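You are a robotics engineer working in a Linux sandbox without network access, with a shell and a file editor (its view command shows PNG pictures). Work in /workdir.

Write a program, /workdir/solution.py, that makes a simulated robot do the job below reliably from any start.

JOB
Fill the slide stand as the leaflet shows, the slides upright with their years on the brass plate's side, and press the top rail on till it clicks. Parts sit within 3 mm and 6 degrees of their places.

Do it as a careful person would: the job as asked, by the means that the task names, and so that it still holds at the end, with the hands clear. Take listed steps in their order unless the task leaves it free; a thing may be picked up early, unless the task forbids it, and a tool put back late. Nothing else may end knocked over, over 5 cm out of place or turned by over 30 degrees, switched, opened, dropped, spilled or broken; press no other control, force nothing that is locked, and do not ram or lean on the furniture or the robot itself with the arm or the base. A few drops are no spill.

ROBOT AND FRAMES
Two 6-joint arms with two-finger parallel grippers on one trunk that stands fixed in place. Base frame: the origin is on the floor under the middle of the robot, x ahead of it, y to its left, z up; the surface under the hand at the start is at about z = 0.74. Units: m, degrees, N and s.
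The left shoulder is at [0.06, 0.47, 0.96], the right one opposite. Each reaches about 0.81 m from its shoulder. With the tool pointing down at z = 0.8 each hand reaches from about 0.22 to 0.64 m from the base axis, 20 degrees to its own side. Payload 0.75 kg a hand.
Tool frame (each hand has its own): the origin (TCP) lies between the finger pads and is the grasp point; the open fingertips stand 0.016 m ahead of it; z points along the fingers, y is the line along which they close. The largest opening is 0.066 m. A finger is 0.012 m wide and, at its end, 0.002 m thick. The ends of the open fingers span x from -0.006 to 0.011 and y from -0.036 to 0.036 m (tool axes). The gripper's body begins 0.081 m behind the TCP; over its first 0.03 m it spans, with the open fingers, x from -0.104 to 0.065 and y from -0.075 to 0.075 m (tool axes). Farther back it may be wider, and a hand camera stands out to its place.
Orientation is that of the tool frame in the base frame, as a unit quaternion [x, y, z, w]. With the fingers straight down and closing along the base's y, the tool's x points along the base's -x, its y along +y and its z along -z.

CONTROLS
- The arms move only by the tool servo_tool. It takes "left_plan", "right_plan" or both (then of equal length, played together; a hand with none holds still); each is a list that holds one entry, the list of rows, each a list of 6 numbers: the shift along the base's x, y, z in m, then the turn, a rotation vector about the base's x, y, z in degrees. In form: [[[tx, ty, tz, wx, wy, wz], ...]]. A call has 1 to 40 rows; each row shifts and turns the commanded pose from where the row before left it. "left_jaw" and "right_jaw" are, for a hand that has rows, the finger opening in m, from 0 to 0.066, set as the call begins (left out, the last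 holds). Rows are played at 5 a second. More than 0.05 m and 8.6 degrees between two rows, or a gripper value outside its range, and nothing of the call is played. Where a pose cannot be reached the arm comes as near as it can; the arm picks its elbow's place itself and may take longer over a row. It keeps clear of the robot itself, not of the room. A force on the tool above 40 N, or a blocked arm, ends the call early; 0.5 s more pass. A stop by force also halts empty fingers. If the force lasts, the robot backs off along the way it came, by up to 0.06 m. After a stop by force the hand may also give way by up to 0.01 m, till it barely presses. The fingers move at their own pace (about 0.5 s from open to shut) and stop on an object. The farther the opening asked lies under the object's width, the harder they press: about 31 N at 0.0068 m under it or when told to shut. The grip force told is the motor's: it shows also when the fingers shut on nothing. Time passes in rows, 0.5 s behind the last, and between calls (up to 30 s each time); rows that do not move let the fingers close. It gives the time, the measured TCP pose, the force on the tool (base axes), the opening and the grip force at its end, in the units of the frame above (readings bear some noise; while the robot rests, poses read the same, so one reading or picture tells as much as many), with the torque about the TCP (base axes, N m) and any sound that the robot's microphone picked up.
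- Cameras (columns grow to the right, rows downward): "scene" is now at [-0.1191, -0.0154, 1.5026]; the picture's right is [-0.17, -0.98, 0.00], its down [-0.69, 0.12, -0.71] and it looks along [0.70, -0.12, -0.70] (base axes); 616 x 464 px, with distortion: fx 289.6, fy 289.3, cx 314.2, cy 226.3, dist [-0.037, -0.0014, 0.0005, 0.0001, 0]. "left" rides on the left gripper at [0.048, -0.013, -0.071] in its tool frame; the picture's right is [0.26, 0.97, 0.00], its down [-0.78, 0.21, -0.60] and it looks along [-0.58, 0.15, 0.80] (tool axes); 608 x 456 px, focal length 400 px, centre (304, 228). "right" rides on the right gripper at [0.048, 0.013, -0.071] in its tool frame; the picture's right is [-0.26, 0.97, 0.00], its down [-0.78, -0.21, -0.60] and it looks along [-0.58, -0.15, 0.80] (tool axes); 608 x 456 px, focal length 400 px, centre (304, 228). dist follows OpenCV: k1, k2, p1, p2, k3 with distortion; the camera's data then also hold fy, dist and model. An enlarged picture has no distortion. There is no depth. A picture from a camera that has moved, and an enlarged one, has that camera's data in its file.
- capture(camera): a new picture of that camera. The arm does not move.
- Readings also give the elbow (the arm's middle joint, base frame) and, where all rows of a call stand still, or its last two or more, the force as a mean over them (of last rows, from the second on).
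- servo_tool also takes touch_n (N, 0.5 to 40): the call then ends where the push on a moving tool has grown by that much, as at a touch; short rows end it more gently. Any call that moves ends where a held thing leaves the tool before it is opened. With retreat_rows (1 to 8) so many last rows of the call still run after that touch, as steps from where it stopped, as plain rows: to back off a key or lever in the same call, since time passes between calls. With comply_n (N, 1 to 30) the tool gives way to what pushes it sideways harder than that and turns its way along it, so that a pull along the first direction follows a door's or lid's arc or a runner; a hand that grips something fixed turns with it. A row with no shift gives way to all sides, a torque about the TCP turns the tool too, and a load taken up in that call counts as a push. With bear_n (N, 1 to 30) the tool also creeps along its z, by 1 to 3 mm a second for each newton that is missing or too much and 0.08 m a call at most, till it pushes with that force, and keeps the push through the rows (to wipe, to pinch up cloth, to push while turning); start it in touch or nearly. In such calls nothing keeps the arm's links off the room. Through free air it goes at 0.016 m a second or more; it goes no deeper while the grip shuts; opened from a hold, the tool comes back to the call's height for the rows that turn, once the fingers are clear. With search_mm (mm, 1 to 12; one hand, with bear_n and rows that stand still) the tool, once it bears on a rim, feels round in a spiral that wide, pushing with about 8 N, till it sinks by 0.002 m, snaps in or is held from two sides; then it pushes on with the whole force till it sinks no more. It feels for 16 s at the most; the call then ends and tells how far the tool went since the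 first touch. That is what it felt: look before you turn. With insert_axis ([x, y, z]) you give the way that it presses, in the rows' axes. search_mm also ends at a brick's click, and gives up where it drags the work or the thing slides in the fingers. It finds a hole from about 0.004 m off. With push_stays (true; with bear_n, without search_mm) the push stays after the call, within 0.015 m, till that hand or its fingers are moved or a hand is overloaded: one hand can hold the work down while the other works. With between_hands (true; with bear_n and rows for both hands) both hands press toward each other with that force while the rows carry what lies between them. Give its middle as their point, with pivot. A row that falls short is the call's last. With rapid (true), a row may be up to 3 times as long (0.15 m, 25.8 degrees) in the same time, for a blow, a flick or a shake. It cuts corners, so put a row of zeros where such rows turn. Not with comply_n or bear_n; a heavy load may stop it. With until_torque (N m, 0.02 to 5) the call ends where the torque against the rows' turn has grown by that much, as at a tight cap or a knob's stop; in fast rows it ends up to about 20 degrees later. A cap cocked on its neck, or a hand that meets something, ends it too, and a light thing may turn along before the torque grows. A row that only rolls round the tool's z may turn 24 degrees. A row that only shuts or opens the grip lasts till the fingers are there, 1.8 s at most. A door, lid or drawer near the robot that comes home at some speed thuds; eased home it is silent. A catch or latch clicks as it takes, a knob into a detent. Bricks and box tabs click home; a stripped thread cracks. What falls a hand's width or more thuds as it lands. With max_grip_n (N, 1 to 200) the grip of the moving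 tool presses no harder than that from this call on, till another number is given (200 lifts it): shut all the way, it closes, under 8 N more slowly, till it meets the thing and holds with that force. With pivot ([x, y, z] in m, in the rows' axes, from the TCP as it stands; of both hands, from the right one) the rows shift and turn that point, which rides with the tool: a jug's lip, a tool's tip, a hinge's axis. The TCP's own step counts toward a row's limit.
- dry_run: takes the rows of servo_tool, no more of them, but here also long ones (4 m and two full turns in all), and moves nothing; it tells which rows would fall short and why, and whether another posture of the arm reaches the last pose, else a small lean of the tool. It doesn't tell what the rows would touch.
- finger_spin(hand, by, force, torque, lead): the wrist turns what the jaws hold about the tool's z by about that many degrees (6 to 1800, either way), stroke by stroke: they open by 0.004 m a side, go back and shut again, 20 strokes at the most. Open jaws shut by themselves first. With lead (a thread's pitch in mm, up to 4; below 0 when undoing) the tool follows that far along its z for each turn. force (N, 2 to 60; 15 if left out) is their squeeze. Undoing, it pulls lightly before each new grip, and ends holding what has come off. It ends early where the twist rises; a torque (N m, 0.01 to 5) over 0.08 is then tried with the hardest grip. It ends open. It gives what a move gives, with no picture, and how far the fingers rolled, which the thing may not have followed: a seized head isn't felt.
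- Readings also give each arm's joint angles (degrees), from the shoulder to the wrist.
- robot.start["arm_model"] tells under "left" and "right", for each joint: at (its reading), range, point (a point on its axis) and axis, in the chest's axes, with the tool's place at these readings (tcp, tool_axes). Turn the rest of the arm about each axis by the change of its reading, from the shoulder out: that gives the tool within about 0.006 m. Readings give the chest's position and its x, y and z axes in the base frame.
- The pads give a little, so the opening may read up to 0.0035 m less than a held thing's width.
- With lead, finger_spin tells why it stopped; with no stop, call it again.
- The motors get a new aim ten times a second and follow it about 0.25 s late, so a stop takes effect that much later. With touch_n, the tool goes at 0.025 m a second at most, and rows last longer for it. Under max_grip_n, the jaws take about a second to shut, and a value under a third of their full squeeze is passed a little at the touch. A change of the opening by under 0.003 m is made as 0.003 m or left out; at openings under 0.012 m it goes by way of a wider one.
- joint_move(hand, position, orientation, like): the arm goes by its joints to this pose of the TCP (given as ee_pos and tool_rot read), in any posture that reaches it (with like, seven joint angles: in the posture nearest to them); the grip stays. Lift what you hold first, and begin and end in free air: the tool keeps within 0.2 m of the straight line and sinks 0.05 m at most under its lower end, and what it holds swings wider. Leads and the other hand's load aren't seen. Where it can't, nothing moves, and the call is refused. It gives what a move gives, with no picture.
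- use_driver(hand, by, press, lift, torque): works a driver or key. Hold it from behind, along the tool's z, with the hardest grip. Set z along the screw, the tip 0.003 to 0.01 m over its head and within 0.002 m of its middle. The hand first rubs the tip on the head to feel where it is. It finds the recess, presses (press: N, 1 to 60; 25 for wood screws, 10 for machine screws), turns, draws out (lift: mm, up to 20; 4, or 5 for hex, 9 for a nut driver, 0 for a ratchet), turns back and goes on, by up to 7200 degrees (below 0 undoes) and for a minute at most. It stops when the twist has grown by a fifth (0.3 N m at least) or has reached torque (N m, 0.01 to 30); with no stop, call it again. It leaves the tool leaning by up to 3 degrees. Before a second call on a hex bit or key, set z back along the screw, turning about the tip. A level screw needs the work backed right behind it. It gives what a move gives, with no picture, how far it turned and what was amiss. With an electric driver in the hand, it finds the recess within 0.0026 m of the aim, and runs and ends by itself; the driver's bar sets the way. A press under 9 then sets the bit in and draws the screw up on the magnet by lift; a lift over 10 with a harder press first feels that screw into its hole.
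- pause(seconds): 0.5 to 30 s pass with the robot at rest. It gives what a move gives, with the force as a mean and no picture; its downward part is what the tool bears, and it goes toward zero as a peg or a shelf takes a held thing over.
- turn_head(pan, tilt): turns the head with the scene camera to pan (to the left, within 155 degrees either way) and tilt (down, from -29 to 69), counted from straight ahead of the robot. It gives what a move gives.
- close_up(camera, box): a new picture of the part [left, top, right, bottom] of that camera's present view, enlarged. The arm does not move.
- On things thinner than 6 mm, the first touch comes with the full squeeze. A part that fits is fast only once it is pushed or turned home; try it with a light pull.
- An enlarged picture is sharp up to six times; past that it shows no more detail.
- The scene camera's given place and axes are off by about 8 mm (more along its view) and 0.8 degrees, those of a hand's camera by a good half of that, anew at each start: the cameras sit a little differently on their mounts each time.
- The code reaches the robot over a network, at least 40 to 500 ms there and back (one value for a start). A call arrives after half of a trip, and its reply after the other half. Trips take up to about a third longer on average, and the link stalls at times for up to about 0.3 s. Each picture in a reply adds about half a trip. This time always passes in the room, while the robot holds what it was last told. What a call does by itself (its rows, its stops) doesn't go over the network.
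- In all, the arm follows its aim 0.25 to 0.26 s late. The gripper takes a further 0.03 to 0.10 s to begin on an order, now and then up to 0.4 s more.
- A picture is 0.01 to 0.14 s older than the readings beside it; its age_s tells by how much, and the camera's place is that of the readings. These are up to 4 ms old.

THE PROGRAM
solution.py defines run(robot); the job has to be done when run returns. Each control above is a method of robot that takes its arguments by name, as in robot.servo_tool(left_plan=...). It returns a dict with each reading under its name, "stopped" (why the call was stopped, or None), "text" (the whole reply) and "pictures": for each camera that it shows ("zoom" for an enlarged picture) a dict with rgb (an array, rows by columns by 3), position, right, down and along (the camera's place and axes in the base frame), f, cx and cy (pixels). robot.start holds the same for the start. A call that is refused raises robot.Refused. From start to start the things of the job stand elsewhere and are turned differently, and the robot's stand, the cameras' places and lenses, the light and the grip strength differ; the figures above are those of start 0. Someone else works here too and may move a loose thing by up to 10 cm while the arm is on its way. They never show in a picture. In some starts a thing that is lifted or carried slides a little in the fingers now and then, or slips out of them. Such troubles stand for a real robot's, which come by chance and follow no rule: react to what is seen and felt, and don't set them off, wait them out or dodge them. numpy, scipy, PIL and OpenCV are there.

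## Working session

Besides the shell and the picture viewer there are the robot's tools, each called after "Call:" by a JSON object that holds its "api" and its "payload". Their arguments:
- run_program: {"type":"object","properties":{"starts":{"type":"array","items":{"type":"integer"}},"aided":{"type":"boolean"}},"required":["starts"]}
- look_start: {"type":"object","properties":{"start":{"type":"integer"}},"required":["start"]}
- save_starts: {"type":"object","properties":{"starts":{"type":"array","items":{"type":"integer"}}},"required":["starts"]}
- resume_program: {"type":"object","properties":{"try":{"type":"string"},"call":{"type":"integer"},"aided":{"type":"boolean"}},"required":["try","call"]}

Start 0 reads:
time_s: 0.0
left_ee_pos: [0.3396, 0.0941, 0.9858]
left_tool_rot: [0.003, 1.0, 0.007, -0.004]
left_force: [-0.4, -0.3, 1.5]
left_wrist_torque: [0.01, -0.04, -0.01]
left_width: 0.0661
left_finger_force: 0.0
left_joint angles: [53.4, 23.2, 0.0, 71.9, 0.0, 85.9, 53.0]
left_elbow: [0.1629, 0.3309, 1.212]
right_ee_pos: [0.3024, -0.1829, 1.0903]
right_tool_rot: [-0.002, 1.0, -0.006, -0.004]
right_force: [1.3, 0.5, -0.1]
right_wrist_torque: [-0.01, 0.01, 0.01]
right_width: 0.0661
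right_finger_force: 0.1
right_joint angles: [49.8, 4.1, 0.0, 79.1, 0.0, 97.6, 49.6]
right_elbow: [0.112, -0.408, 1.2551]
chest position: [-0.0001, 0.0001, 0.9601]
chest axes: [[1.0, -0.0004, 0.0], [0.0004, 1.0, 0.0], [0.0, 0.0, 1.0]]
head pan, tilt: [-9.9, 44.4]
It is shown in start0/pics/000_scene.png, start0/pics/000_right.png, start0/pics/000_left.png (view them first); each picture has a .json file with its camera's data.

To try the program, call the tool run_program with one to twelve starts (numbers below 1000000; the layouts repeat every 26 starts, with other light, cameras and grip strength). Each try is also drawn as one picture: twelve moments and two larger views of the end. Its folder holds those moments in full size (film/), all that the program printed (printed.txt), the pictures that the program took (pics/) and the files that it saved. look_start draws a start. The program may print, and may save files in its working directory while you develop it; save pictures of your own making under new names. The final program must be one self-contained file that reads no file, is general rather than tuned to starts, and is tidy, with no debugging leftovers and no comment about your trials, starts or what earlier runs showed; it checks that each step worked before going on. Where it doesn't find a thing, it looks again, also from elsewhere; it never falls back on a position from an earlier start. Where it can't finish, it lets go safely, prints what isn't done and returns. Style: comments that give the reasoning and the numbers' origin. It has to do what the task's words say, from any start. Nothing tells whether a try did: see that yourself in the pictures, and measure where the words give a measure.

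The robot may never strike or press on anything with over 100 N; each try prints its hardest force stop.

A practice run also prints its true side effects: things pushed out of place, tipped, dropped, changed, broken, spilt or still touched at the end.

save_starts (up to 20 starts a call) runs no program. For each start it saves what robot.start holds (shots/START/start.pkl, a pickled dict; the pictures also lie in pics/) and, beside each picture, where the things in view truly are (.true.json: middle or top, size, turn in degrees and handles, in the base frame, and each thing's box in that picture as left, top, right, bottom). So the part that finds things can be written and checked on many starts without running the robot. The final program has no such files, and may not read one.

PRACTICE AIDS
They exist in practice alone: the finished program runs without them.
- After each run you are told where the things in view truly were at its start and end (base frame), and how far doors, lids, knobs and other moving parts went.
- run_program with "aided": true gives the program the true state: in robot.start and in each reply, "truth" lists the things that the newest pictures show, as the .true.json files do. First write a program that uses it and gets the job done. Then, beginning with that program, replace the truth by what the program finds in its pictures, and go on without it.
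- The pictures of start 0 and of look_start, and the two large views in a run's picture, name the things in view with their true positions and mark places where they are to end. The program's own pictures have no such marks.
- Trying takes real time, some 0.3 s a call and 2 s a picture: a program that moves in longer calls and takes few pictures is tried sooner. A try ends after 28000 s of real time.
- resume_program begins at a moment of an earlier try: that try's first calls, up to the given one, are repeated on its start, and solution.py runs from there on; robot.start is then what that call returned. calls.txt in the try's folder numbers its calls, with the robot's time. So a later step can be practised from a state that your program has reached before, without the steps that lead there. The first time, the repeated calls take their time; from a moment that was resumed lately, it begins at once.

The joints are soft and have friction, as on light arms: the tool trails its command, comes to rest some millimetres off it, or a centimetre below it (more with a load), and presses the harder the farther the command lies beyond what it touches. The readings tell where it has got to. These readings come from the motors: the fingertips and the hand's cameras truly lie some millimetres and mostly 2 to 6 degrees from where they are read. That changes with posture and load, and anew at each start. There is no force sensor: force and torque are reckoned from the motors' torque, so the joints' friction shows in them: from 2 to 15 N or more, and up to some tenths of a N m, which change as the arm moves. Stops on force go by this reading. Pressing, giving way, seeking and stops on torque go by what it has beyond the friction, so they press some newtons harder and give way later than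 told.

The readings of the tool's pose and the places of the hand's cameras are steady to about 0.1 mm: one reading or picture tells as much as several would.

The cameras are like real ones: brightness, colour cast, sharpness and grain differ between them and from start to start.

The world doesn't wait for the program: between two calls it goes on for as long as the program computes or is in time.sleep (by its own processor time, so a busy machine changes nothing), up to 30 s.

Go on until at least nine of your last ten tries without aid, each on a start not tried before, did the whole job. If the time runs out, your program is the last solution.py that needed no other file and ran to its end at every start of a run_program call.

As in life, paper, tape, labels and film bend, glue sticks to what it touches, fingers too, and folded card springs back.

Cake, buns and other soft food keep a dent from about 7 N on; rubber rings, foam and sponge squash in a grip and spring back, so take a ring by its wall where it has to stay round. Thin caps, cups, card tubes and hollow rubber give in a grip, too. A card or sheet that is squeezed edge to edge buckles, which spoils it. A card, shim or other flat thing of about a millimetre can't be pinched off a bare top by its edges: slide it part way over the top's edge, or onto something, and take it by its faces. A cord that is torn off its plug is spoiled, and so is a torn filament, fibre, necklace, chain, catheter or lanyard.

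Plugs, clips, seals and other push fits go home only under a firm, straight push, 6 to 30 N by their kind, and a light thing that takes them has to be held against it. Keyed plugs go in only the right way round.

```bash
cd /workdir; ls -laR . | head -50; cat start0/pics/*.json; nproc; free -g; python3 -c "import cv2, scipy, numpy; print(cv2.__version__, scipy.__version__, numpy.__version__)"
```

```text
.:
total 16
drwxr-xr-x  4 agent agent 4096 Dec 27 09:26 .
drwxr-xr-x 22 root  root  4096 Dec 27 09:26 ..
drwxr-xr-x  2 agent agent 4096 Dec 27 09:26 pics
drwxr-xr-x  3 agent agent 4096 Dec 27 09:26 start0

./pics:
total 8
drwxr-xr-x 2 agent agent 4096 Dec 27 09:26 .
drwxr-xr-x 4 agent agent 4096 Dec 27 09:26 ..

./start0:
total 12
drwxr-xr-x 3 agent agent 4096 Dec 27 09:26 .
drwxr-xr-x 4 agent agent 4096 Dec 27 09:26 ..
drwxr-xr-x 2 agent agent 4096 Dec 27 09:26 pics

./start0/pics:
total 1164
drwxr-xr-x 2 agent agent   4096 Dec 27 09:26 .
drwxr-xr-x 3 agent agent   4096 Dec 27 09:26 ..
-rw-r--r-- 1 agent agent    197 Jan  1  1970 000_left.json
-rw-r--r-- 1 agent agent 406821 Jan  1  1970 000_left.png
-rw-r--r-- 1 agent agent    200 Jan  1  1970 000_right.json
-rw-r--r-- 1 agent agent 333187 Jan  1  1970 000_right.png
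-rw-r--r-- 1 agent agent    279 Jan  1  1970 000_scene.json
-rw-r--r-- 1 agent agent 424864 Jan  1  1970 000_scene.png
{"position": [0.2927, 0.0802, 1.0568], "right": [-0.2488, 0.9685, 0.0161], "down": [0.7824, 0.1912, 0.5928], "along": [0.571, 0.1601, -0.8052], "f": 400.4, "cx": 304.0, "cy": 228.0, "age_s": 0.022}{"position": [0.2554, -0.1694, 1.1616], "right": [0.2542, 0.967, -0.0132], "down": [0.7812, -0.1973, 0.5922], "along": [0.5702, -0.1608, -0.8057], "f": 400.4, "cx": 304.0, "cy": 228.0, "age_s": 0.033}{"position": [-0.1191, -0.0154, 1.5026], "right": [-0.1729, -0.9849, 0.0], "down": [-0.6895, 0.1211, -0.7141], "along": [0.7033, -0.1235, -0.7001], "f": 289.6, "cx": 314.2, "cy": 226.3, "fy": 289.3, "dist": [-0.037, -0.0014, 0.0005, 0.0001, 0], "model": "radial", "age_s": 0.048}2
               total        used        free      shared  buff/cache   available
Mem:               3           0           3           0           0           3
Swap:              0           0           0
4.12.0 1.16.1 2.3.5
```

View /workdir/start0/pics/000_scene.png

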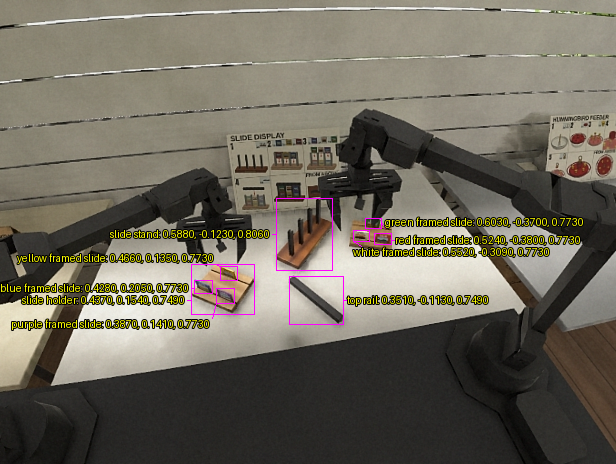

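View /workdir/start0/pics/000_left.png

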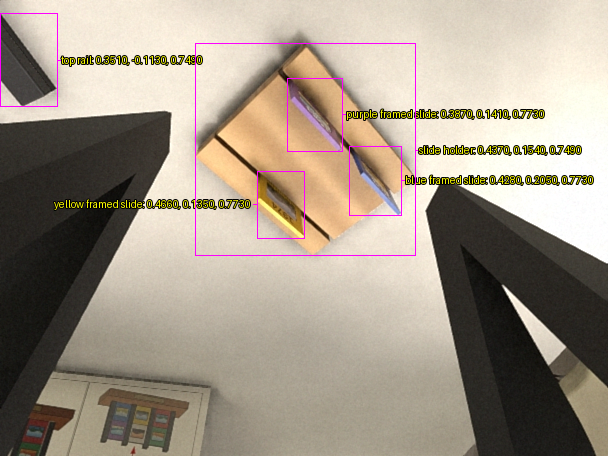

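View /workdir/start0/pics/000_right.png

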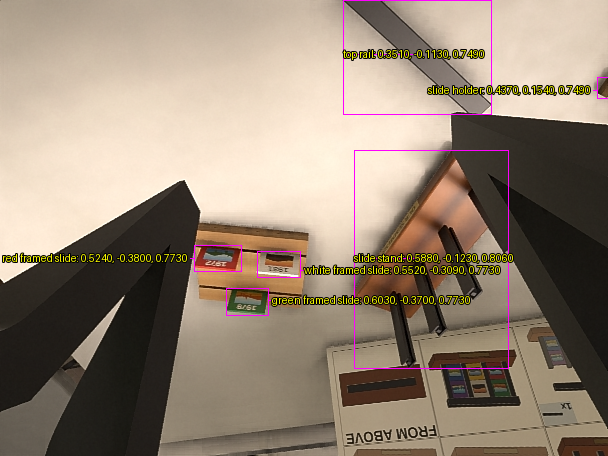

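Call:
{"api": "save_starts", "payload": {"starts": [0,1,2,3,4,5,6,7,8,9,10,11,12]}}

```text
shots/0: start.pkl, pics/000_scene.true.json, pics/000_right.true.json, pics/000_left.true.json
shots/1: start.pkl, pics/000_scene.true.json, pics/000_right.true.json, pics/000_left.true.json
shots/2: start.pkl, pics/000_scene.true.json, pics/000_right.true.json, pics/000_left.true.json
shots/3: start.pkl, pics/000_scene.true.json, pics/000_right.true.json, pics/000_left.true.json
shots/4: start.pkl, pics/000_scene.true.json, pics/000_right.true.json, pics/000_left.true.json
shots/5: start.pkl, pics/000_scene.true.json, pics/000_right.true.json, pics/000_left.true.json
shots/6: start.pkl, pics/000_scene.true.json, pics/000_right.true.json, pics/000_left.true.json
shots/7: start.pkl, pics/000_scene.true.json, pics/000_right.true.json, pics/000_left.true.json
shots/8: start.pkl, pics/000_scene.true.json, pics/000_right.true.json, pics/000_left.true.json
shots/9: start.pkl, pics/000_scene.true.json, pics/000_right.true.json, pics/000_left.true.json
shots/10: start.pkl, pics/000_scene.true.json, pics/000_right.true.json, pics/000_left.true.json
shots/11: start.pkl, pics/000_scene.true.json, pics/000_right.true.json, pics/000_left.true.json
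shots/12: start.pkl, pics/000_scene.true.json, pics/000_right.true.json, pics/000_left.true.json
```

Call:
{"api": "look_start", "payload": {"start": 1}}

```text
time_s: 0.0
left_ee_pos: [0.3626, 0.2067, 1.0223]
left_tool_rot: [0.002, 1.0, 0.005, -0.006]
left_force: [0.1, 0.6, 0.9]
left_wrist_torque: [0.04, 0.07, 0.03]
left_width: 0.066
left_finger_force: 0.1
left_joint angles: [41.0, 8.9, 0.0, 85.9, 0.1, 86.1, 40.8]
left_elbow: [0.1399, 0.401, 1.247]
right_ee_pos: [0.3356, -0.1071, 0.9837]
right_tool_rot: [-0.002, 1.0, -0.007, -0.005]
right_force: [-0.5, 0.7, 0.1]
right_wrist_torque: [0.06, -0.08, -0.01]
right_width: 0.066
right_finger_force: 0.1
right_joint angles: [52.8, 20.6, 0.0, 76.3, 0.0, 84.1, 52.5]
right_elbow: [0.1569, -0.3412, 1.2201]
chest position: [-0.0001, 0.0001, 0.96]
chest axes: [[1.0, -0.0004, 0.0], [0.0004, 1.0, 0.0], [0.0, 0.0, 1.0]]
head pan, tilt: [-9.9, 47.6]
pictures: runs/002_start1/pics/000_scene.png, runs/002_start1/pics/000_right.png, runs/002_start1/pics/000_left.png
```

```bash
cd /workdir; ls -R shots/0 runs; cat shots/0/pics/000_scene.true.json; echo; cat shots/0/pics/000_right.true.json; python3 -c "
import pickle
s=pickle.load(open('shots/0/start.pkl','rb'))
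for k,v in s.items():
    if k!='pictures': print(k, ':', v)
print({k:{kk:(vv if kk!='rgb' else vv.shape) for kk,vv in v.items()} for k,v in s['pictures'].items()})
"
```

```text
runs:
002_start1

runs/002_start1:
pics

runs/002_start1/pics:
000_left.json
000_left.png
000_right.json
000_right.png
000_scene.json
000_scene.png

shots/0:
pics
start.pkl

shots/0/pics:
000_left.json
000_left.png
000_left.true.json
000_right.json
000_right.png
000_right.true.json
000_scene.json
000_scene.png
000_scene.true.json
{"time_s": 0.0, "things": [{"name": "slide stand", "centre": [0.588, -0.123, 0.806], "size": [0.24, 0.09, 0.132], "yaw": -40.0, "tilt": 0, "foot_top_z": [0.74, 0.872], "box": [276, 198, 332, 270]}, {"name": "red framed slide", "centre": [0.524, -0.38, 0.773], "size": [0.05, 0.003, 0.05], "yaw": -111.0, "tilt": 0, "foot_top_z": [0.748, 0.798], "box": [374, 233, 391, 244]}, {"name": "yellow framed slide", "centre": [0.466, 0.135, 0.773], "size": [0.05, 0.003, 0.05], "yaw": -123.0, "tilt": 0, "foot_top_z": [0.748, 0.798], "box": [220, 266, 237, 280]}, {"name": "blue framed slide", "centre": [0.428, 0.205, 0.773], "size": [0.05, 0.003, 0.05], "yaw": -123.0, "tilt": 0, "foot_top_z": [0.748, 0.798], "box": [194, 280, 212, 293]}, {"name": "green framed slide", "centre": [0.603, -0.37, 0.773], "size": [0.05, 0.003, 0.05], "yaw": -111.0, "tilt": 0, "foot_top_z": [0.748, 0.798], "box": [365, 218, 381, 228]}, {"name": "white framed slide", "centre": [0.552, -0.309, 0.773], "size": [0.05, 0.003, 0.05], "yaw": -111.0, "tilt": 0, "foot_top_z": [0.748, 0.798], "box": [353, 230, 369, 241]}, {"name": "purple framed slide", "centre": [0.387, 0.141, 0.773], "size": [0.05, 0.003, 0.05], "yaw": -123.0, "tilt": 0, "foot_top_z": [0.748, 0.798], "box": [216, 288, 234, 303]}, {"name": "top rail",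 "centre": [0.351, -0.113, 0.749], "size": [0.2, 0.021, 0.019], "yaw": 37.0, "tilt": 0, "foot_top_z": [0.74, 0.759], "box": [289, 276, 343, 324]}, {"name": "slide holder", "centre": [0.437, 0.154, 0.749], "size": [0.144, 0.12, 0.018], "yaw": -123.0, "tilt": 0, "foot_top_z": [0.74, 0.758], "box": [191, 264, 254, 314]}]}
{"time_s": 0.0, "things": [{"name": "slide stand", "centre": [0.588, -0.123, 0.806], "size": [0.24, 0.09, 0.132], "yaw": -40.0, "tilt": 0, "foot_top_z": [0.74, 0.872], "box": [354, 150, 508, 368]}, {"name": "red framed slide", "centre": [0.524, -0.38, 0.773], "size": [0.05, 0.003, 0.05], "yaw": -111.0, "tilt": 0, "foot_top_z": [0.748, 0.798], "box": [194, 245, 241, 271]}, {"name": "yellow framed slide", "centre": [0.466, 0.135, 0.773], "size": [0.05, 0.003, 0.05], "yaw": -123.0, "tilt": 0, "foot_top_z": [0.748, 0.798]}, {"name": "blue framed slide", "centre": [0.428, 0.205, 0.773], "size": [0.05, 0.003, 0.05], "yaw": -123.0, "tilt": 0, "foot_top_z": [0.748, 0.798]}, {"name": "green framed slide", "centre": [0.603, -0.37, 0.773], "size": [0.05, 0.003, 0.05], "yaw": -111.0, "tilt": 0, "foot_top_z": [0.748, 0.798], "box": [226, 288, 268, 315]}, {"name": "white framed slide", "centre": [0.552, -0.309, 0.773], "size": [0.05, 0.003, 0.05], "yaw": -111.0, "tilt": 0, "foot_top_z": [0.748, 0.798], "box": [257, 251, 300, 277]}, {"name": "purple framed slide", "centre": [0.387, 0.141, 0.773], "size": [0.05, 0.003, 0.05], "yaw": -123.0, "tilt": 0, "foot_top_z": [0.748, 0.798]}, {"name": "top rail", "centre": [0.351, -0.113, 0.749], "size": [0.2, 0.021, 0.019], "yaw": 37.0, "tilt": 0, "foot_top_z": [0.74, 0.759], "box": [343, 0, 491, 114]}, {"name": "slide holder", "centre": [0.437, 0.154, 0.749], "size": [0.144, 0.12, 0.018], "yaw": -123.0, "tilt": 0, "foot_top_z": [0.74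, 0.758], "box": [597, 77, 608, 98]}]}stopped : None
text : time_s: 0.0
left_ee_pos: [0.3396, 0.0941, 0.9858]
left_tool_rot: [0.003, 1.0, 0.007, -0.004]
left_force: [-0.4, -0.3, 1.5]
left_wrist_torque: [0.01, -0.04, -0.01]
left_width: 0.0661
left_finger_force: 0.0
left_joint angles: [53.4, 23.2, 0.0, 71.9, 0.0, 85.9, 53.0]
left_elbow: [0.1629, 0.3309, 1.212]
right_ee_pos: [0.3024, -0.1829, 1.0903]
right_tool_rot: [-0.002, 1.0, -0.006, -0.004]
right_force: [1.3, 0.5, -0.1]
right_wrist_torque: [-0.01, 0.01, 0.01]
right_width: 0.0661
right_finger_force: 0.1
right_joint angles: [49.8, 4.1, 0.0, 79.1, 0.0, 97.6, 49.6]
right_elbow: [0.112, -0.408, 1.2551]
chest position: [-0.0001, 0.0001, 0.9601]
chest axes: [[1.0, -0.0004, 0.0], [0.0004, 1.0, 0.0], [0.0, 0.0, 1.0]]
head pan, tilt: [-9.9, 44.4]
time_s : 0.0
left_ee_pos : [0.3396, 0.0941, 0.9858]
left_tool_rot : [0.003, 1.0, 0.007, -0.004]
left_force : [-0.4, -0.3, 1.5]
left_wrist_torque : [0.01, -0.04, -0.01]
left_width : 0.0661
left_finger_force : 0.0
left_joint angles : [53.4, 23.2, 0.0, 71.9, 0.0, 85.9, 53.0]
left_elbow : [0.1629, 0.3309, 1.212]
right_ee_pos : [0.3024, -0.1829, 1.0903]
right_tool_rot : [-0.002, 1.0, -0.006, -0.004]
right_force : [1.3, 0.5, -0.1]
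right_wrist_torque : [-0.01, 0.01, 0.01]
right_width : 0.0661
right_finger_force : 0.1
right_joint angles : [49.8, 4.1, 0.0, 79.1, 0.0, 97.6, 49.6]
right_elbow : [0.112, -0.408, 1.2551]
chest position : [-0.0001, 0.0001, 0.9601]
chest axes : [[1.0, -0.0004, 0.0], [0.0004, 1.0, 0.0], [0.0, 0.0, 1.0]]
head pan, tilt : [-9.9, 44.4]
arm_model : {'left': {'at': [53.38, 23.24, 0.01, 71.87, -0.02, 85.88, 53.05], 'range': [[-175.0, 175.0], [-104.0, 70.0], [0.0, 0.0], [2.0, 178.0], [-175.0, 175.0], [-105.0, 126.0], [-175.0, 175.0]], 'point': [[0.06, 0.47, -0.048], [0.06, 0.47, 0.0], [0.06, 0.47, 0.0], [0.1632, 0.3311, 0.2522], [0.282, 0.1712, 0.2344], [0.3414, 0.0912, 0.2255], [0.3404, 0.0927, 0.1207]], 'axis': [[0.0, 0.0, -1.0], [0.8027, 0.5964, 0.0], [0.0, 0.0, 0.0], [0.8027, 0.5964, 0.0], [-0.5941, 0.7995, 0.089], [0.8027, 0.5964, 0.0003], [0.0101, -0.014, 0.9999]], 'slides': [False, False, False, False, False, False, False], 'tcp': [0.3395, 0.094, 0.0258], 'tool_axes': [[-0.9999, 0.005, 0.0094], [0.0052, 0.9999, 0.014], [-0.0093, 0.014, -0.9999]]}, 'right': {'at': [49.85, 4.13, 0.0, 79.14, 0.0, 97.62, 49.57], 'range': [[-175.0, 175.0], [-104.0, 70.0], [0.0, 0.0], [2.0, 178.0], [-175.0, 175.0], [-105.0, 126.0], [-175.0, 175.0]], 'point': [[0.06, -0.47, -0.048], [0.06, -0.47, 0.0], [0.06, -0.47, 0.0], [0.1122, -0.4081, 0.2949], [0.2403, -0.2563, 0.3184], [0.3044, -0.1804, 0.3301], [0.3033, -0.1816, 0.2253]], 'axis': [[0.0, 0.0, 1.0], [-0.7643, 0.6449, 0.0], [0.0, 0.0, 0.0], [-0.7643, 0.6449, 0.0], [0.6404, 0.759, 0.1171], [-0.7643, 0.6449, 0.0], [-0.0101, -0.0119, -0.9999]], 'slides': [False, False, False, False, False, False, False], 'tcp': [0.3024, -0.1827, 0.1303], 'tool_axes': [[-0.9999, -0.004, 0.0094], [-0.0042, 0.9999, -0.0119], [-0.0093, -0.0119, -0.9999]]}}
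{'scene': {'position': array([-0.1191, -0.0154,  1.5026]), 'right': array([-0.1729, -0.9849,  0.    ]), 'down': array([-0.6895,  0.1211, -0.7141]), 'along': array([ 0.7033, -0.1235, -0.7001]), 'f': 289.6, 'cx': 314.2, 'cy': 226.3, 'fy': 289.3, 'dist': array([-0.037 , -0.0014,  0.0005,  0.0001,  0.    ]), 'model': 'radial', 'age_s': 0.048, 'rgb': (464, 616, 3)}, 'right': {'position': array([ 0.2554, -0.1694,  1.1616]), 'right': array([ 0.2542,  0.967 , -0.0132]), 'down': array([ 0.7812, -0.1973,  0.5922]), 'along': array([ 0.5702, -0.1608, -0.8057]), 'f': 400.4, 'cx': 304.0, 'cy': 228.0, 'age_s': 0.033, 'rgb': (456, 608, 3)}, 'left': {'position': array([0.2927, 0.0802, 1.0568]), 'right': array([-0.2488,  0.9685,  0.0161]), 'down': array([0.7824, 0.1912, 0.5928]), 'along': array([ 0.571 ,  0.1601, -0.8052]), 'f': 400.4, 'cx': 304.0, 'cy': 228.0, 'age_s': 0.022, 'rgb': (456, 608, 3)}}
```

Call:
{"api": "save_starts", "payload": {"starts": [13,14,15,16,17,18,19,20,21,22,23,24,25]}}

```text
shots/13: start.pkl, pics/000_scene.true.json, pics/000_right.true.json, pics/000_left.true.json
shots/14: start.pkl, pics/000_scene.true.json, pics/000_right.true.json, pics/000_left.true.json
shots/15: start.pkl, pics/000_scene.true.json, pics/000_right.true.json, pics/000_left.true.json
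shots/16: start.pkl, pics/000_scene.true.json, pics/000_right.true.json, pics/000_left.true.json
shots/17: start.pkl, pics/000_scene.true.json, pics/000_right.true.json, pics/000_left.true.json
shots/18: start.pkl, pics/000_scene.true.json, pics/000_right.true.json, pics/000_left.true.json
shots/19: start.pkl, pics/000_scene.true.json, pics/000_right.true.json, pics/000_left.true.json
shots/20: start.pkl, pics/000_scene.true.json, pics/000_right.true.json, pics/000_left.true.json
shots/21: start.pkl, pics/000_scene.true.json, pics/000_right.true.json, pics/000_left.true.json
shots/22: start.pkl, pics/000_scene.true.json, pics/000_right.true.json, pics/000_left.true.json
shots/23: start.pkl, pics/000_scene.true.json, pics/000_right.true.json, pics/000_left.true.json
shots/24: start.pkl, pics/000_scene.true.json, pics/000_right.true.json, pics/000_left.true.json
shots/25: start.pkl, pics/000_scene.true.json, pics/000_right.true.json, pics/000_left.true.json
```

View /workdir/runs/002_start1/pics/000_scene.png

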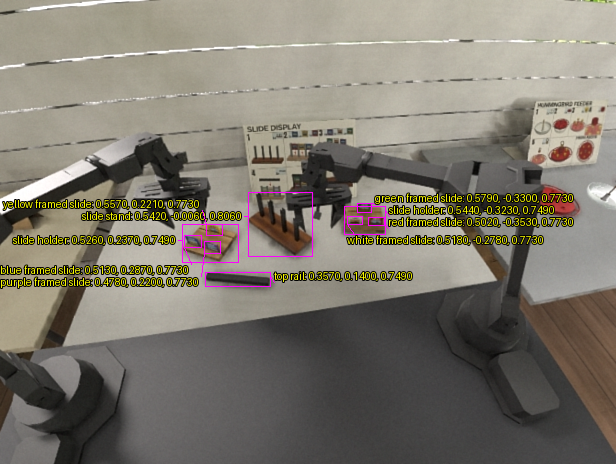

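```bash
cd /workdir; python3 -c "
import json
for s in range(26):
    T={}
    H=[]
    for c in ['scene','left','right']:
        for t in json.load(open(f'shots/{s}/pics/000_{c}.true.json'))['things']:
            if t['name']=='slide holder':
                k=(tuple(t['centre']),t['yaw'])
                if k not in H: H.append(k)
            else: T[t['name']]=t
    print(s, 'H',H)
    print('    ',' | '.join(f\"{k.split()[0] if 'framed' in k else k} {t['centre'][0]:.3f} {t['centre'][1]:.3f} {t['yaw']:.0f} t{t['tilt']}\" for k,t in T.items()))
    print('    ',set((k if 'framed' not in k else 's',tuple(t['size'])) for k,t in T.items()))
"
python3 -c "
from PIL import Image
for k in range(3):
    W=Image.new('RGB',(616*3,464*3))
    for i in range(9):
        s=k*9+i
        if s<26: W.paste(Image.open(f'/workdir/shots/{s}/pics/000_scene.png'),((i%3)*616,(i//3)*464))
    W.save(f'/workdir/pics/sheet{k}.png')
"
```

```text
0 H [((0.437, 0.154, 0.749), -123.0)]
     slide stand 0.588 -0.123 -40 t0 | red 0.524 -0.380 -111 t0 | yellow 0.466 0.135 -123 t0 | blue 0.428 0.205 -123 t0 | green 0.603 -0.370 -111 t0 | white 0.552 -0.309 -111 t0 | purple 0.387 0.141 -123 t0 | top rail 0.351 -0.113 37 t0
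     {('slide stand', (0.24, 0.09, 0.132)), ('top rail', (0.2, 0.021, 0.019)), ('s', (0.05, 0.003, 0.05))}
1 H [((0.526, 0.237, 0.749), -118.0), ((0.544, -0.323, 0.749), -102.0)]
     slide stand 0.542 -0.006 40 t0 | red 0.502 -0.353 -102 t0 | yellow 0.557 0.221 -118 t0 | blue 0.513 0.287 -118 t0 | green 0.579 -0.330 -102 t0 | white 0.518 -0.278 -102 t0 | purple 0.478 0.220 -118 t0 | top rail 0.357 0.140 -105 t0
     {('slide stand', (0.24, 0.09, 0.132)), ('top rail', (0.2, 0.021, 0.019)), ('s', (0.05, 0.003, 0.05))}
2 H [((0.426, 0.356, 0.749), -122.0), ((0.456, -0.199, 0.749), -102.0)]
     slide stand 0.428 0.104 -118 t0 | red 0.413 -0.228 -102 t0 | yellow 0.456 0.337 -122 t0 | blue 0.416 0.407 -122 t0 | green 0.490 -0.206 -102 t0 | white 0.430 -0.154 -102 t0 | purple 0.376 0.342 -122 t0 | top rail 0.580 0.005 -76 t0
     {('slide stand', (0.24, 0.09, 0.132)), ('top rail', (0.2, 0.021, 0.019)), ('s', (0.05, 0.003, 0.05))}
3 H [((0.523, 0.305, 0.749), -71.0), ((0.605, -0.183, 0.749), -98.0)]
     slide stand 0.356 -0.142 109 t0 | red 0.565 -0.216 -98 t0 | yellow 0.556 0.316 -71 t0 | blue 0.477 0.329 -71 t0 | green 0.640 -0.188 -98 t0 | white 0.576 -0.141 -98 t0 | purple 0.502 0.257 -71 t0 | top rail 0.374 0.203 -97 t0
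     {('slide stand', (0.24, 0.09, 0.132)), ('top rail', (0.2, 0.021, 0.019)), ('s', (0.05, 0.003, 0.05))}
4 H [((0.596, 0.319, 0.749), -86.0), ((0.576, -0.155, 0.749), -90.0)]
     slide stand 0.553 0.074 -93 t0 | red 0.541 -0.193 -90 t0 | yellow 0.631 0.322 -86 t0 | blue 0.558 0.354 -86 t0 | green 0.611 -0.155 -90 t0 | white 0.541 -0.117 -90 t0 | purple 0.564 0.278 -86 t0 | top rail 0.398 0.178 142 t0
     {('slide stand', (0.24, 0.09, 0.132)), ('top rail', (0.2, 0.021, 0.019)), ('s', (0.05, 0.003, 0.05))}
5 H [((0.513, -0.279, 0.749), -104.0), ((0.584, 0.235, 0.749), -58.0)]
     slide stand 0.549 -0.020 46 t0 | red 0.470 -0.307 -104 t0 | yellow 0.614 0.254 -58 t0 | blue 0.534 0.249 -58 t0 | green 0.547 -0.287 -104 t0 | white 0.489 -0.233 -104 t0 | purple 0.574 0.185 -58 t0 | top rail 0.383 0.199 103 t0
     {('slide stand', (0.24, 0.09, 0.132)), ('top rail', (0.2, 0.021, 0.019)), ('s', (0.05, 0.003, 0.05))}
6 H [((0.532, 0.343, 0.749), -115.0), ((0.522, -0.187, 0.749), -126.0)]
     slide stand 0.576 0.092 -68 t0 | red 0.471 -0.197 -126 t0 | yellow 0.564 0.328 -115 t0 | blue 0.517 0.392 -115 t0 | green 0.550 -0.208 -126 t0 | white 0.516 -0.135 -126 t0 | purple 0.485 0.323 -115 t0 | top rail 0.314 0.004 84 t0
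     {('slide stand', (0.24, 0.09, 0.132)), ('top rail', (0.2, 0.021, 0.019)), ('s', (0.05, 0.003, 0.05))}
7 H [((0.467, -0.197, 0.749), -59.0), ((0.543, 0.332, 0.749), -112.0)]
     slide stand 0.576 0.053 -107 t0 | red 0.456 -0.248 -59 t0 | yellow 0.575 0.319 -112 t0 | blue 0.524 0.380 -112 t0 | green 0.497 -0.179 -59 t0 | white 0.417 -0.183 -59 t0 | purple 0.496 0.310 -112 t0 | top rail 0.391 0.167 114 t0
     {('slide stand', (0.24, 0.09, 0.132)), ('top rail', (0.2, 0.021, 0.019)), ('s', (0.05, 0.003, 0.05))}
8 H [((0.534, 0.277, 0.749), -84.0), ((0.523, -0.274, 0.749), -112.0)]
     slide stand 0.575 0.033 87 t0 | red 0.476 -0.296 -112 t0 | yellow 0.569 0.280 -84 t0 | blue 0.496 0.311 -84 t0 | green 0.555 -0.287 -112 t0 | white 0.505 -0.226 -112 t0 | purple 0.503 0.235 -84 t0 | top rail 0.363 -0.028 -51 t0
     {('slide stand', (0.24, 0.09, 0.132)), ('top rail', (0.2, 0.021, 0.019)), ('s', (0.05, 0.003, 0.05))}
9 H [((0.43, -0.238, 0.749), -90.0), ((0.528, 0.172, 0.749), -88.0)]
     slide stand 0.565 -0.099 85 t0 | red 0.395 -0.276 -90 t0 | yellow 0.562 0.174 -88 t0 | blue 0.491 0.209 -88 t0 | green 0.465 -0.238 -90 t0 | white 0.394 -0.200 -90 t0 | purple 0.494 0.133 -88 t0 | top rail 0.398 0.108 90 t0
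     {('slide stand', (0.24, 0.09, 0.132)), ('top rail', (0.2, 0.021, 0.019)), ('s', (0.05, 0.003, 0.05))}
10 H [((0.519, -0.274, 0.749), -90.0), ((0.529, 0.259, 0.749), -53.0)]
     slide stand 0.381 -0.190 83 t0 | red 0.484 -0.312 -90 t0 | yellow 0.557 0.280 -53 t0 | blue 0.478 0.268 -53 t0 | green 0.554 -0.274 -90 t0 | white 0.484 -0.236 -90 t0 | purple 0.524 0.207 -53 t0 | top rail 0.630 -0.221 -75 t0
     {('slide stand', (0.24, 0.09, 0.132)), ('top rail', (0.2, 0.021, 0.019)), ('s', (0.05, 0.003, 0.05))}
11 H [((0.5, -0.207, 0.749), -61.0), ((0.557, 0.297, 0.749), -116.0)]
     slide stand 0.523 0.033 -89 t0 | red 0.488 -0.258 -61 t0 | yellow 0.589 0.282 -116 t0 | blue 0.542 0.346 -116 t0 | green 0.531 -0.191 -61 t0 | white 0.451 -0.191 -61 t0 | purple 0.509 0.278 -116 t0 | top rail 0.349 0.089 13 t0
     {('slide stand', (0.24, 0.09, 0.132)), ('top rail', (0.2, 0.021, 0.019)), ('s', (0.05, 0.003, 0.05))}
12 H [((0.605, -0.232, 0.749), -71.0)]
     slide stand 0.379 0.036 85 t0 | red 0.584 -0.280 -71 t0 | yellow 0.597 0.213 -120 t0 | blue 0.556 0.281 -120 t0 | green 0.638 -0.221 -71 t0 | white 0.560 -0.208 -71 t0 | purple 0.518 0.215 -120 t0 | top rail 0.553 -0.026 75 t0
     {('slide stand', (0.24, 0.09, 0.132)), ('top rail', (0.2, 0.021, 0.019)), ('s', (0.05, 0.003, 0.05))}
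13 H [((0.596, 0.274, 0.749), -93.0), ((0.422, -0.248, 0.749), -114.0)]
     slide stand 0.481 0.009 -39 t0 | red 0.375 -0.268 -114 t0 | yellow 0.631 0.272 -93 t0 | blue 0.563 0.314 -93 t0 | green 0.454 -0.262 -114 t0 | white 0.406 -0.199 -114 t0 | purple 0.559 0.238 -93 t0 | top rail 0.407 0.279 93 t0
     {('slide stand', (0.24, 0.09, 0.132)), ('top rail', (0.2, 0.021, 0.019)), ('s', (0.05, 0.003, 0.05))}
14 H [((0.46, 0.087, 0.749), -72.0), ((0.553, -0.364, 0.749), -123.0)]
     slide stand 0.584 -0.130 34 t0 | red 0.503 -0.377 -123 t0 | yellow 0.493 0.098 -72 t0 | blue 0.415 0.112 -72 t0 | green 0.582 -0.383 -123 t0 | white 0.544 -0.314 -123 t0 | purple 0.439 0.040 -72 t0 | top rail 0.374 -0.222 -86 t0
     {('slide stand', (0.24, 0.09, 0.132)), ('top rail', (0.2, 0.021, 0.019)), ('s', (0.05, 0.003, 0.05))}
15 H [((0.582, -0.306, 0.749), -85.0), ((0.51, 0.238, 0.749), -120.0)]
     slide stand 0.529 -0.017 32 t0 | red 0.550 -0.347 -85 t0 | yellow 0.540 0.220 -120 t0 | blue 0.499 0.288 -120 t0 | green 0.617 -0.303 -85 t0 | white 0.544 -0.271 -85 t0 | purple 0.460 0.222 -120 t0 | top rail 0.440 -0.251 -67 t0
     {('slide stand', (0.24, 0.09, 0.132)), ('top rail', (0.2, 0.021, 0.019)), ('s', (0.05, 0.003, 0.05))}
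16 H [((0.611, 0.174, 0.749), -115.0), ((0.512, -0.279, 0.749), -76.0)]
     slide stand 0.359 0.105 105 t0 | red 0.488 -0.325 -76 t0 | yellow 0.643 0.159 -115 t0 | blue 0.595 0.223 -115 t0 | green 0.546 -0.271 -76 t0 | white 0.469 -0.251 -76 t0 | purple 0.563 0.154 -115 t0 | top rail 0.552 -0.090 17 t0
     {('slide stand', (0.24, 0.09, 0.132)), ('top rail', (0.2, 0.021, 0.019)), ('s', (0.05, 0.003, 0.05))}
17 H [((0.39, 0.135, 0.749), -118.0), ((0.532, -0.398, 0.749), -105.0)]
     slide stand 0.579 -0.148 -105 t0 | red 0.488 -0.426 -105 t0 | yellow 0.421 0.119 -118 t0 | blue 0.377 0.185 -118 t0 | green 0.565 -0.407 -105 t0 | white 0.507 -0.353 -105 t0 | purple 0.342 0.118 -118 t0 | top rail 0.358 -0.239 -5 t0
     {('slide stand', (0.24, 0.09, 0.132)), ('top rail', (0.2, 0.021, 0.019)), ('s', (0.05, 0.003, 0.05))}
18 H [((0.59, 0.192, 0.749), -110.0), ((0.516, -0.334, 0.749), -112.0)]
     slide stand 0.518 -0.074 57 t0 | red 0.469 -0.356 -112 t0 | yellow 0.623 0.180 -110 t0 | blue 0.570 0.239 -110 t0 | green 0.548 -0.347 -112 t0 | white 0.497 -0.286 -112 t0 | purple 0.545 0.168 -110 t0 | top rail 0.364 -0.029 103 t0
     {('slide stand', (0.24, 0.09, 0.132)), ('top rail', (0.2, 0.021, 0.019)), ('s', (0.05, 0.003, 0.05))}
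19 H [((0.441, -0.339, 0.749), -113.0)]
     slide stand 0.533 -0.106 -79 t0 | red 0.394 -0.360 -113 t0 | yellow 0.645 0.189 -69 t0 | blue 0.565 0.199 -69 t0 | green 0.473 -0.353 -113 t0 | white 0.424 -0.290 -113 t0 | purple 0.593 0.128 -69 t0 | top rail 0.385 -0.135 72 t0 | folded yellow t-shirt 0.433 1.002 -90 t0 | folded white t-shirt 0.440 1.002 -89 t0 | folded red t-shirt 0.427 1.008 -91 t0
     {('top rail', (0.2, 0.021, 0.019)), ('folded red t-shirt', (0.189, 0.229, 0.021)), ('folded white t-shirt', (0.189, 0.229, 0.021)), ('slide stand', (0.24, 0.09, 0.132)), ('folded yellow t-shirt', (0.189, 0.229, 0.021)), ('s', (0.05, 0.003, 0.05))}
20 H [((0.543, 0.266, 0.749), -70.0), ((0.583, -0.271, 0.749), -89.0)]
     slide stand 0.539 -0.001 -78 t0 | red 0.549 -0.310 -89 t0 | yellow 0.576 0.278 -70 t0 | blue 0.497 0.290 -70 t0 | green 0.618 -0.271 -89 t0 | white 0.547 -0.234 -89 t0 | purple 0.522 0.218 -70 t0 | top rail 0.419 -0.142 -102 t0
     {('slide stand', (0.24, 0.09, 0.132)), ('top rail', (0.2, 0.021, 0.019)), ('s', (0.05, 0.003, 0.05))}
21 H [((0.514, 0.232, 0.749), -63.0), ((0.564, -0.276, 0.749), -125.0)]
     slide stand 0.401 -0.015 -7 t0 | red 0.514 -0.287 -125 t0 | yellow 0.546 0.248 -63 t0 | blue 0.466 0.251 -63 t0 | green 0.593 -0.296 -125 t0 | white 0.557 -0.225 -125 t0 | purple 0.500 0.183 -63 t0 | top rail 0.601 0.012 106 t0
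     {('slide stand', (0.24, 0.09, 0.132)), ('top rail', (0.2, 0.021, 0.019)), ('s', (0.05, 0.003, 0.05))}
22 H [((0.567, 0.218, 0.749), -85.0)]
     slide stand 0.565 -0.107 -61 t0 | red 0.539 -0.403 -106 t0 | yellow 0.602 0.221 -85 t0 | blue 0.529 0.253 -85 t0 | green 0.616 -0.386 -106 t0 | white 0.560 -0.330 -106 t0 | purple 0.535 0.177 -85 t0 | top rail 0.360 -0.088 115 t0
     {('slide stand', (0.24, 0.09, 0.132)), ('top rail', (0.2, 0.021, 0.019)), ('s', (0.05, 0.003, 0.05))}
23 H [((0.454, 0.218, 0.749), -126.0), ((0.506, -0.328, 0.749), -67.0)]
     slide stand 0.427 -0.034 -74 t0 | red 0.488 -0.377 -67 t0 | yellow 0.482 0.198 -126 t0 | blue 0.448 0.270 -126 t0 | green 0.538 -0.314 -67 t0 | white 0.459 -0.306 -67 t0 | purple 0.403 0.208 -126 t0 | top rail 0.673 -0.304 85 t0
     {('slide stand', (0.24, 0.09, 0.132)), ('top rail', (0.2, 0.021, 0.019)), ('s', (0.05, 0.003, 0.05))}
24 H [((0.58, 0.272, 0.749), -100.0), ((0.62, -0.259, 0.749), -95.0)]
     slide stand 0.491 0.012 -73 t0 | red 0.582 -0.295 -95 t0 | yellow 0.614 0.265 -100 t0 | blue 0.552 0.315 -100 t0 | green 0.655 -0.262 -95 t0 | white 0.588 -0.219 -95 t0 | purple 0.538 0.240 -100 t0 | top rail 0.292 -0.002 81 t0
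     {('slide stand', (0.24, 0.09, 0.132)), ('top rail', (0.2, 0.021, 0.019)), ('s', (0.05, 0.003, 0.05))}
25 H [((0.446, 0.234, 0.749), -110.0), ((0.52, -0.25, 0.749), -111.0)]
     slide stand 0.420 -0.088 -175 t0 | red 0.473 -0.273 -111 t0 | yellow 0.479 0.222 -110 t0 | blue 0.426 0.281 -110 t0 | green 0.552 -0.262 -111 t0 | white 0.500 -0.202 -111 t0 | purple 0.400 0.210 -110 t0 | top rail 0.406 0.040 -157 t0
     {('slide stand', (0.24, 0.09, 0.132)), ('top rail', (0.2, 0.021, 0.019)), ('s', (0.05, 0.003, 0.05))}
```

View /workdir/pics/sheet0.png

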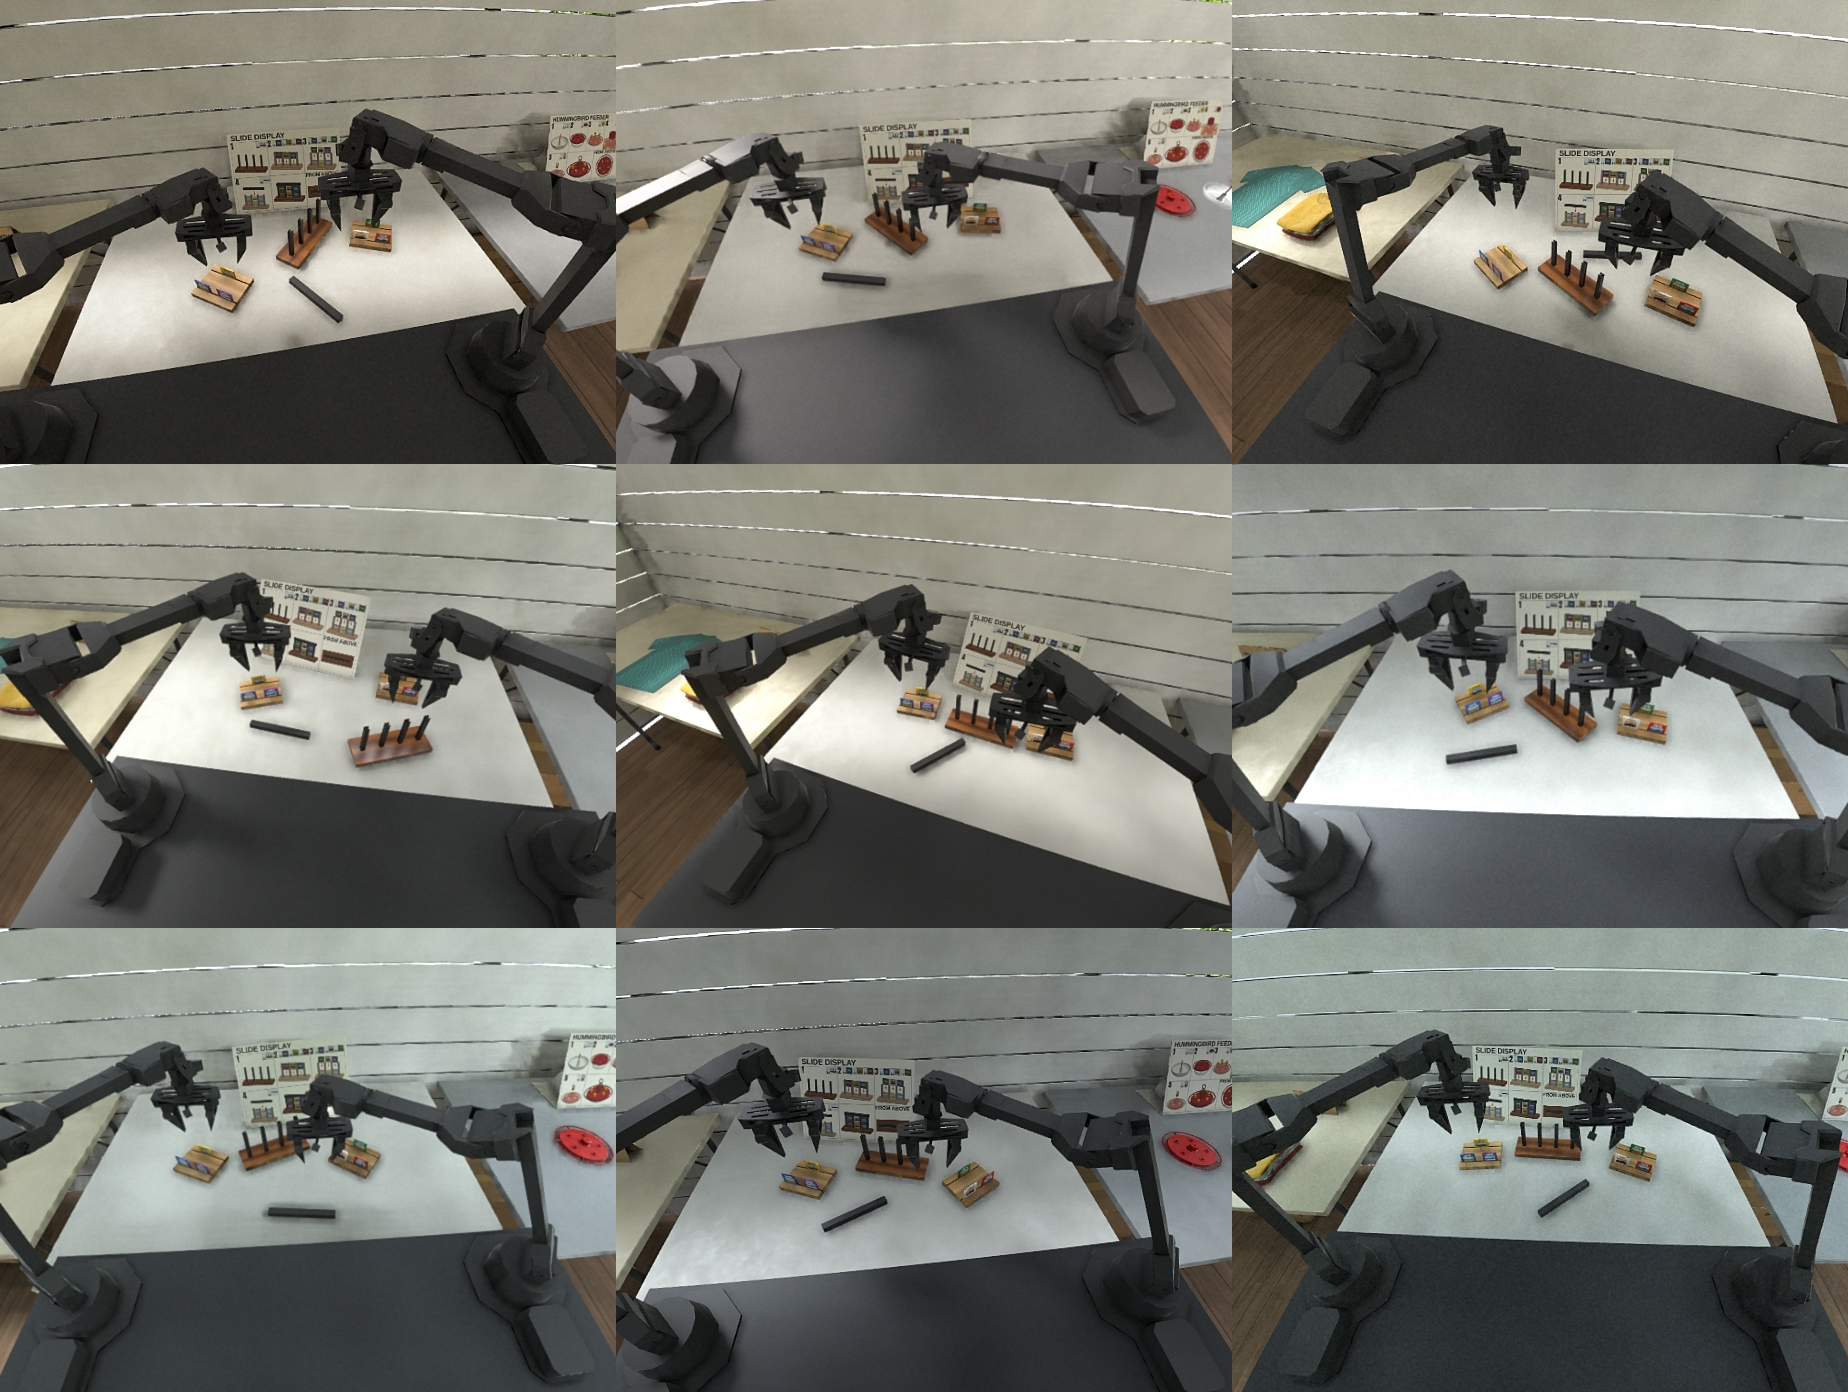

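```bash
cd /workdir; cat > solution.py <<'EOF'
import numpy as np, cv2
def proj(p, P):
    d=np.array(P)-p['position']
    z=d@p['along']
    return p['cx']+p['f']*(d@p['right'])/z, p['cy']+p['f']*(d@p['down'])/z
def run(robot):
    s=robot.start
    print(s.get('truth'))
    L=np.array([0.30,0.42,1.05])-s['left_ee_pos']; R=np.array([0.30,-0.42,1.05])-s['right_ee_pos']
    n=10
    r=robot.servo_tool(left_plan=[[list(L/n)+[0,0,0]]*n], right_plan=[[list(R/n)+[0,0,0]]*n])
    print(r['text']); print(r.keys()); print(r['pictures'].keys())
    r=robot.capture(camera='scene')
    print(r['text'])
    p=r['pictures']['scene']
    T=s['truth']
    T=T['things'] if isinstance(T,dict) else T
    for t in T:
        if t['name'] in ('slide stand','top rail','slide holder'):
            u,v=proj(p,t['centre'])
            r=robot.close_up(camera='scene',box=[int(u-51),int(v-38),int(u+51),int(v+38)])
            print(r['text'])
    import json
    u,v={0:(290,170),1:(300,160),8:(300,160)}.get(0)
    r=robot.close_up(camera='scene',box=[u-80,v-60,u+80,v+60])
    for du in (-30,30):
        for dv in (-20,20):
            r=robot.close_up(camera='scene',box=[u+du-40,v+dv-30,u+du+40,v+dv+30])
EOF
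```

```text
(no output)
```

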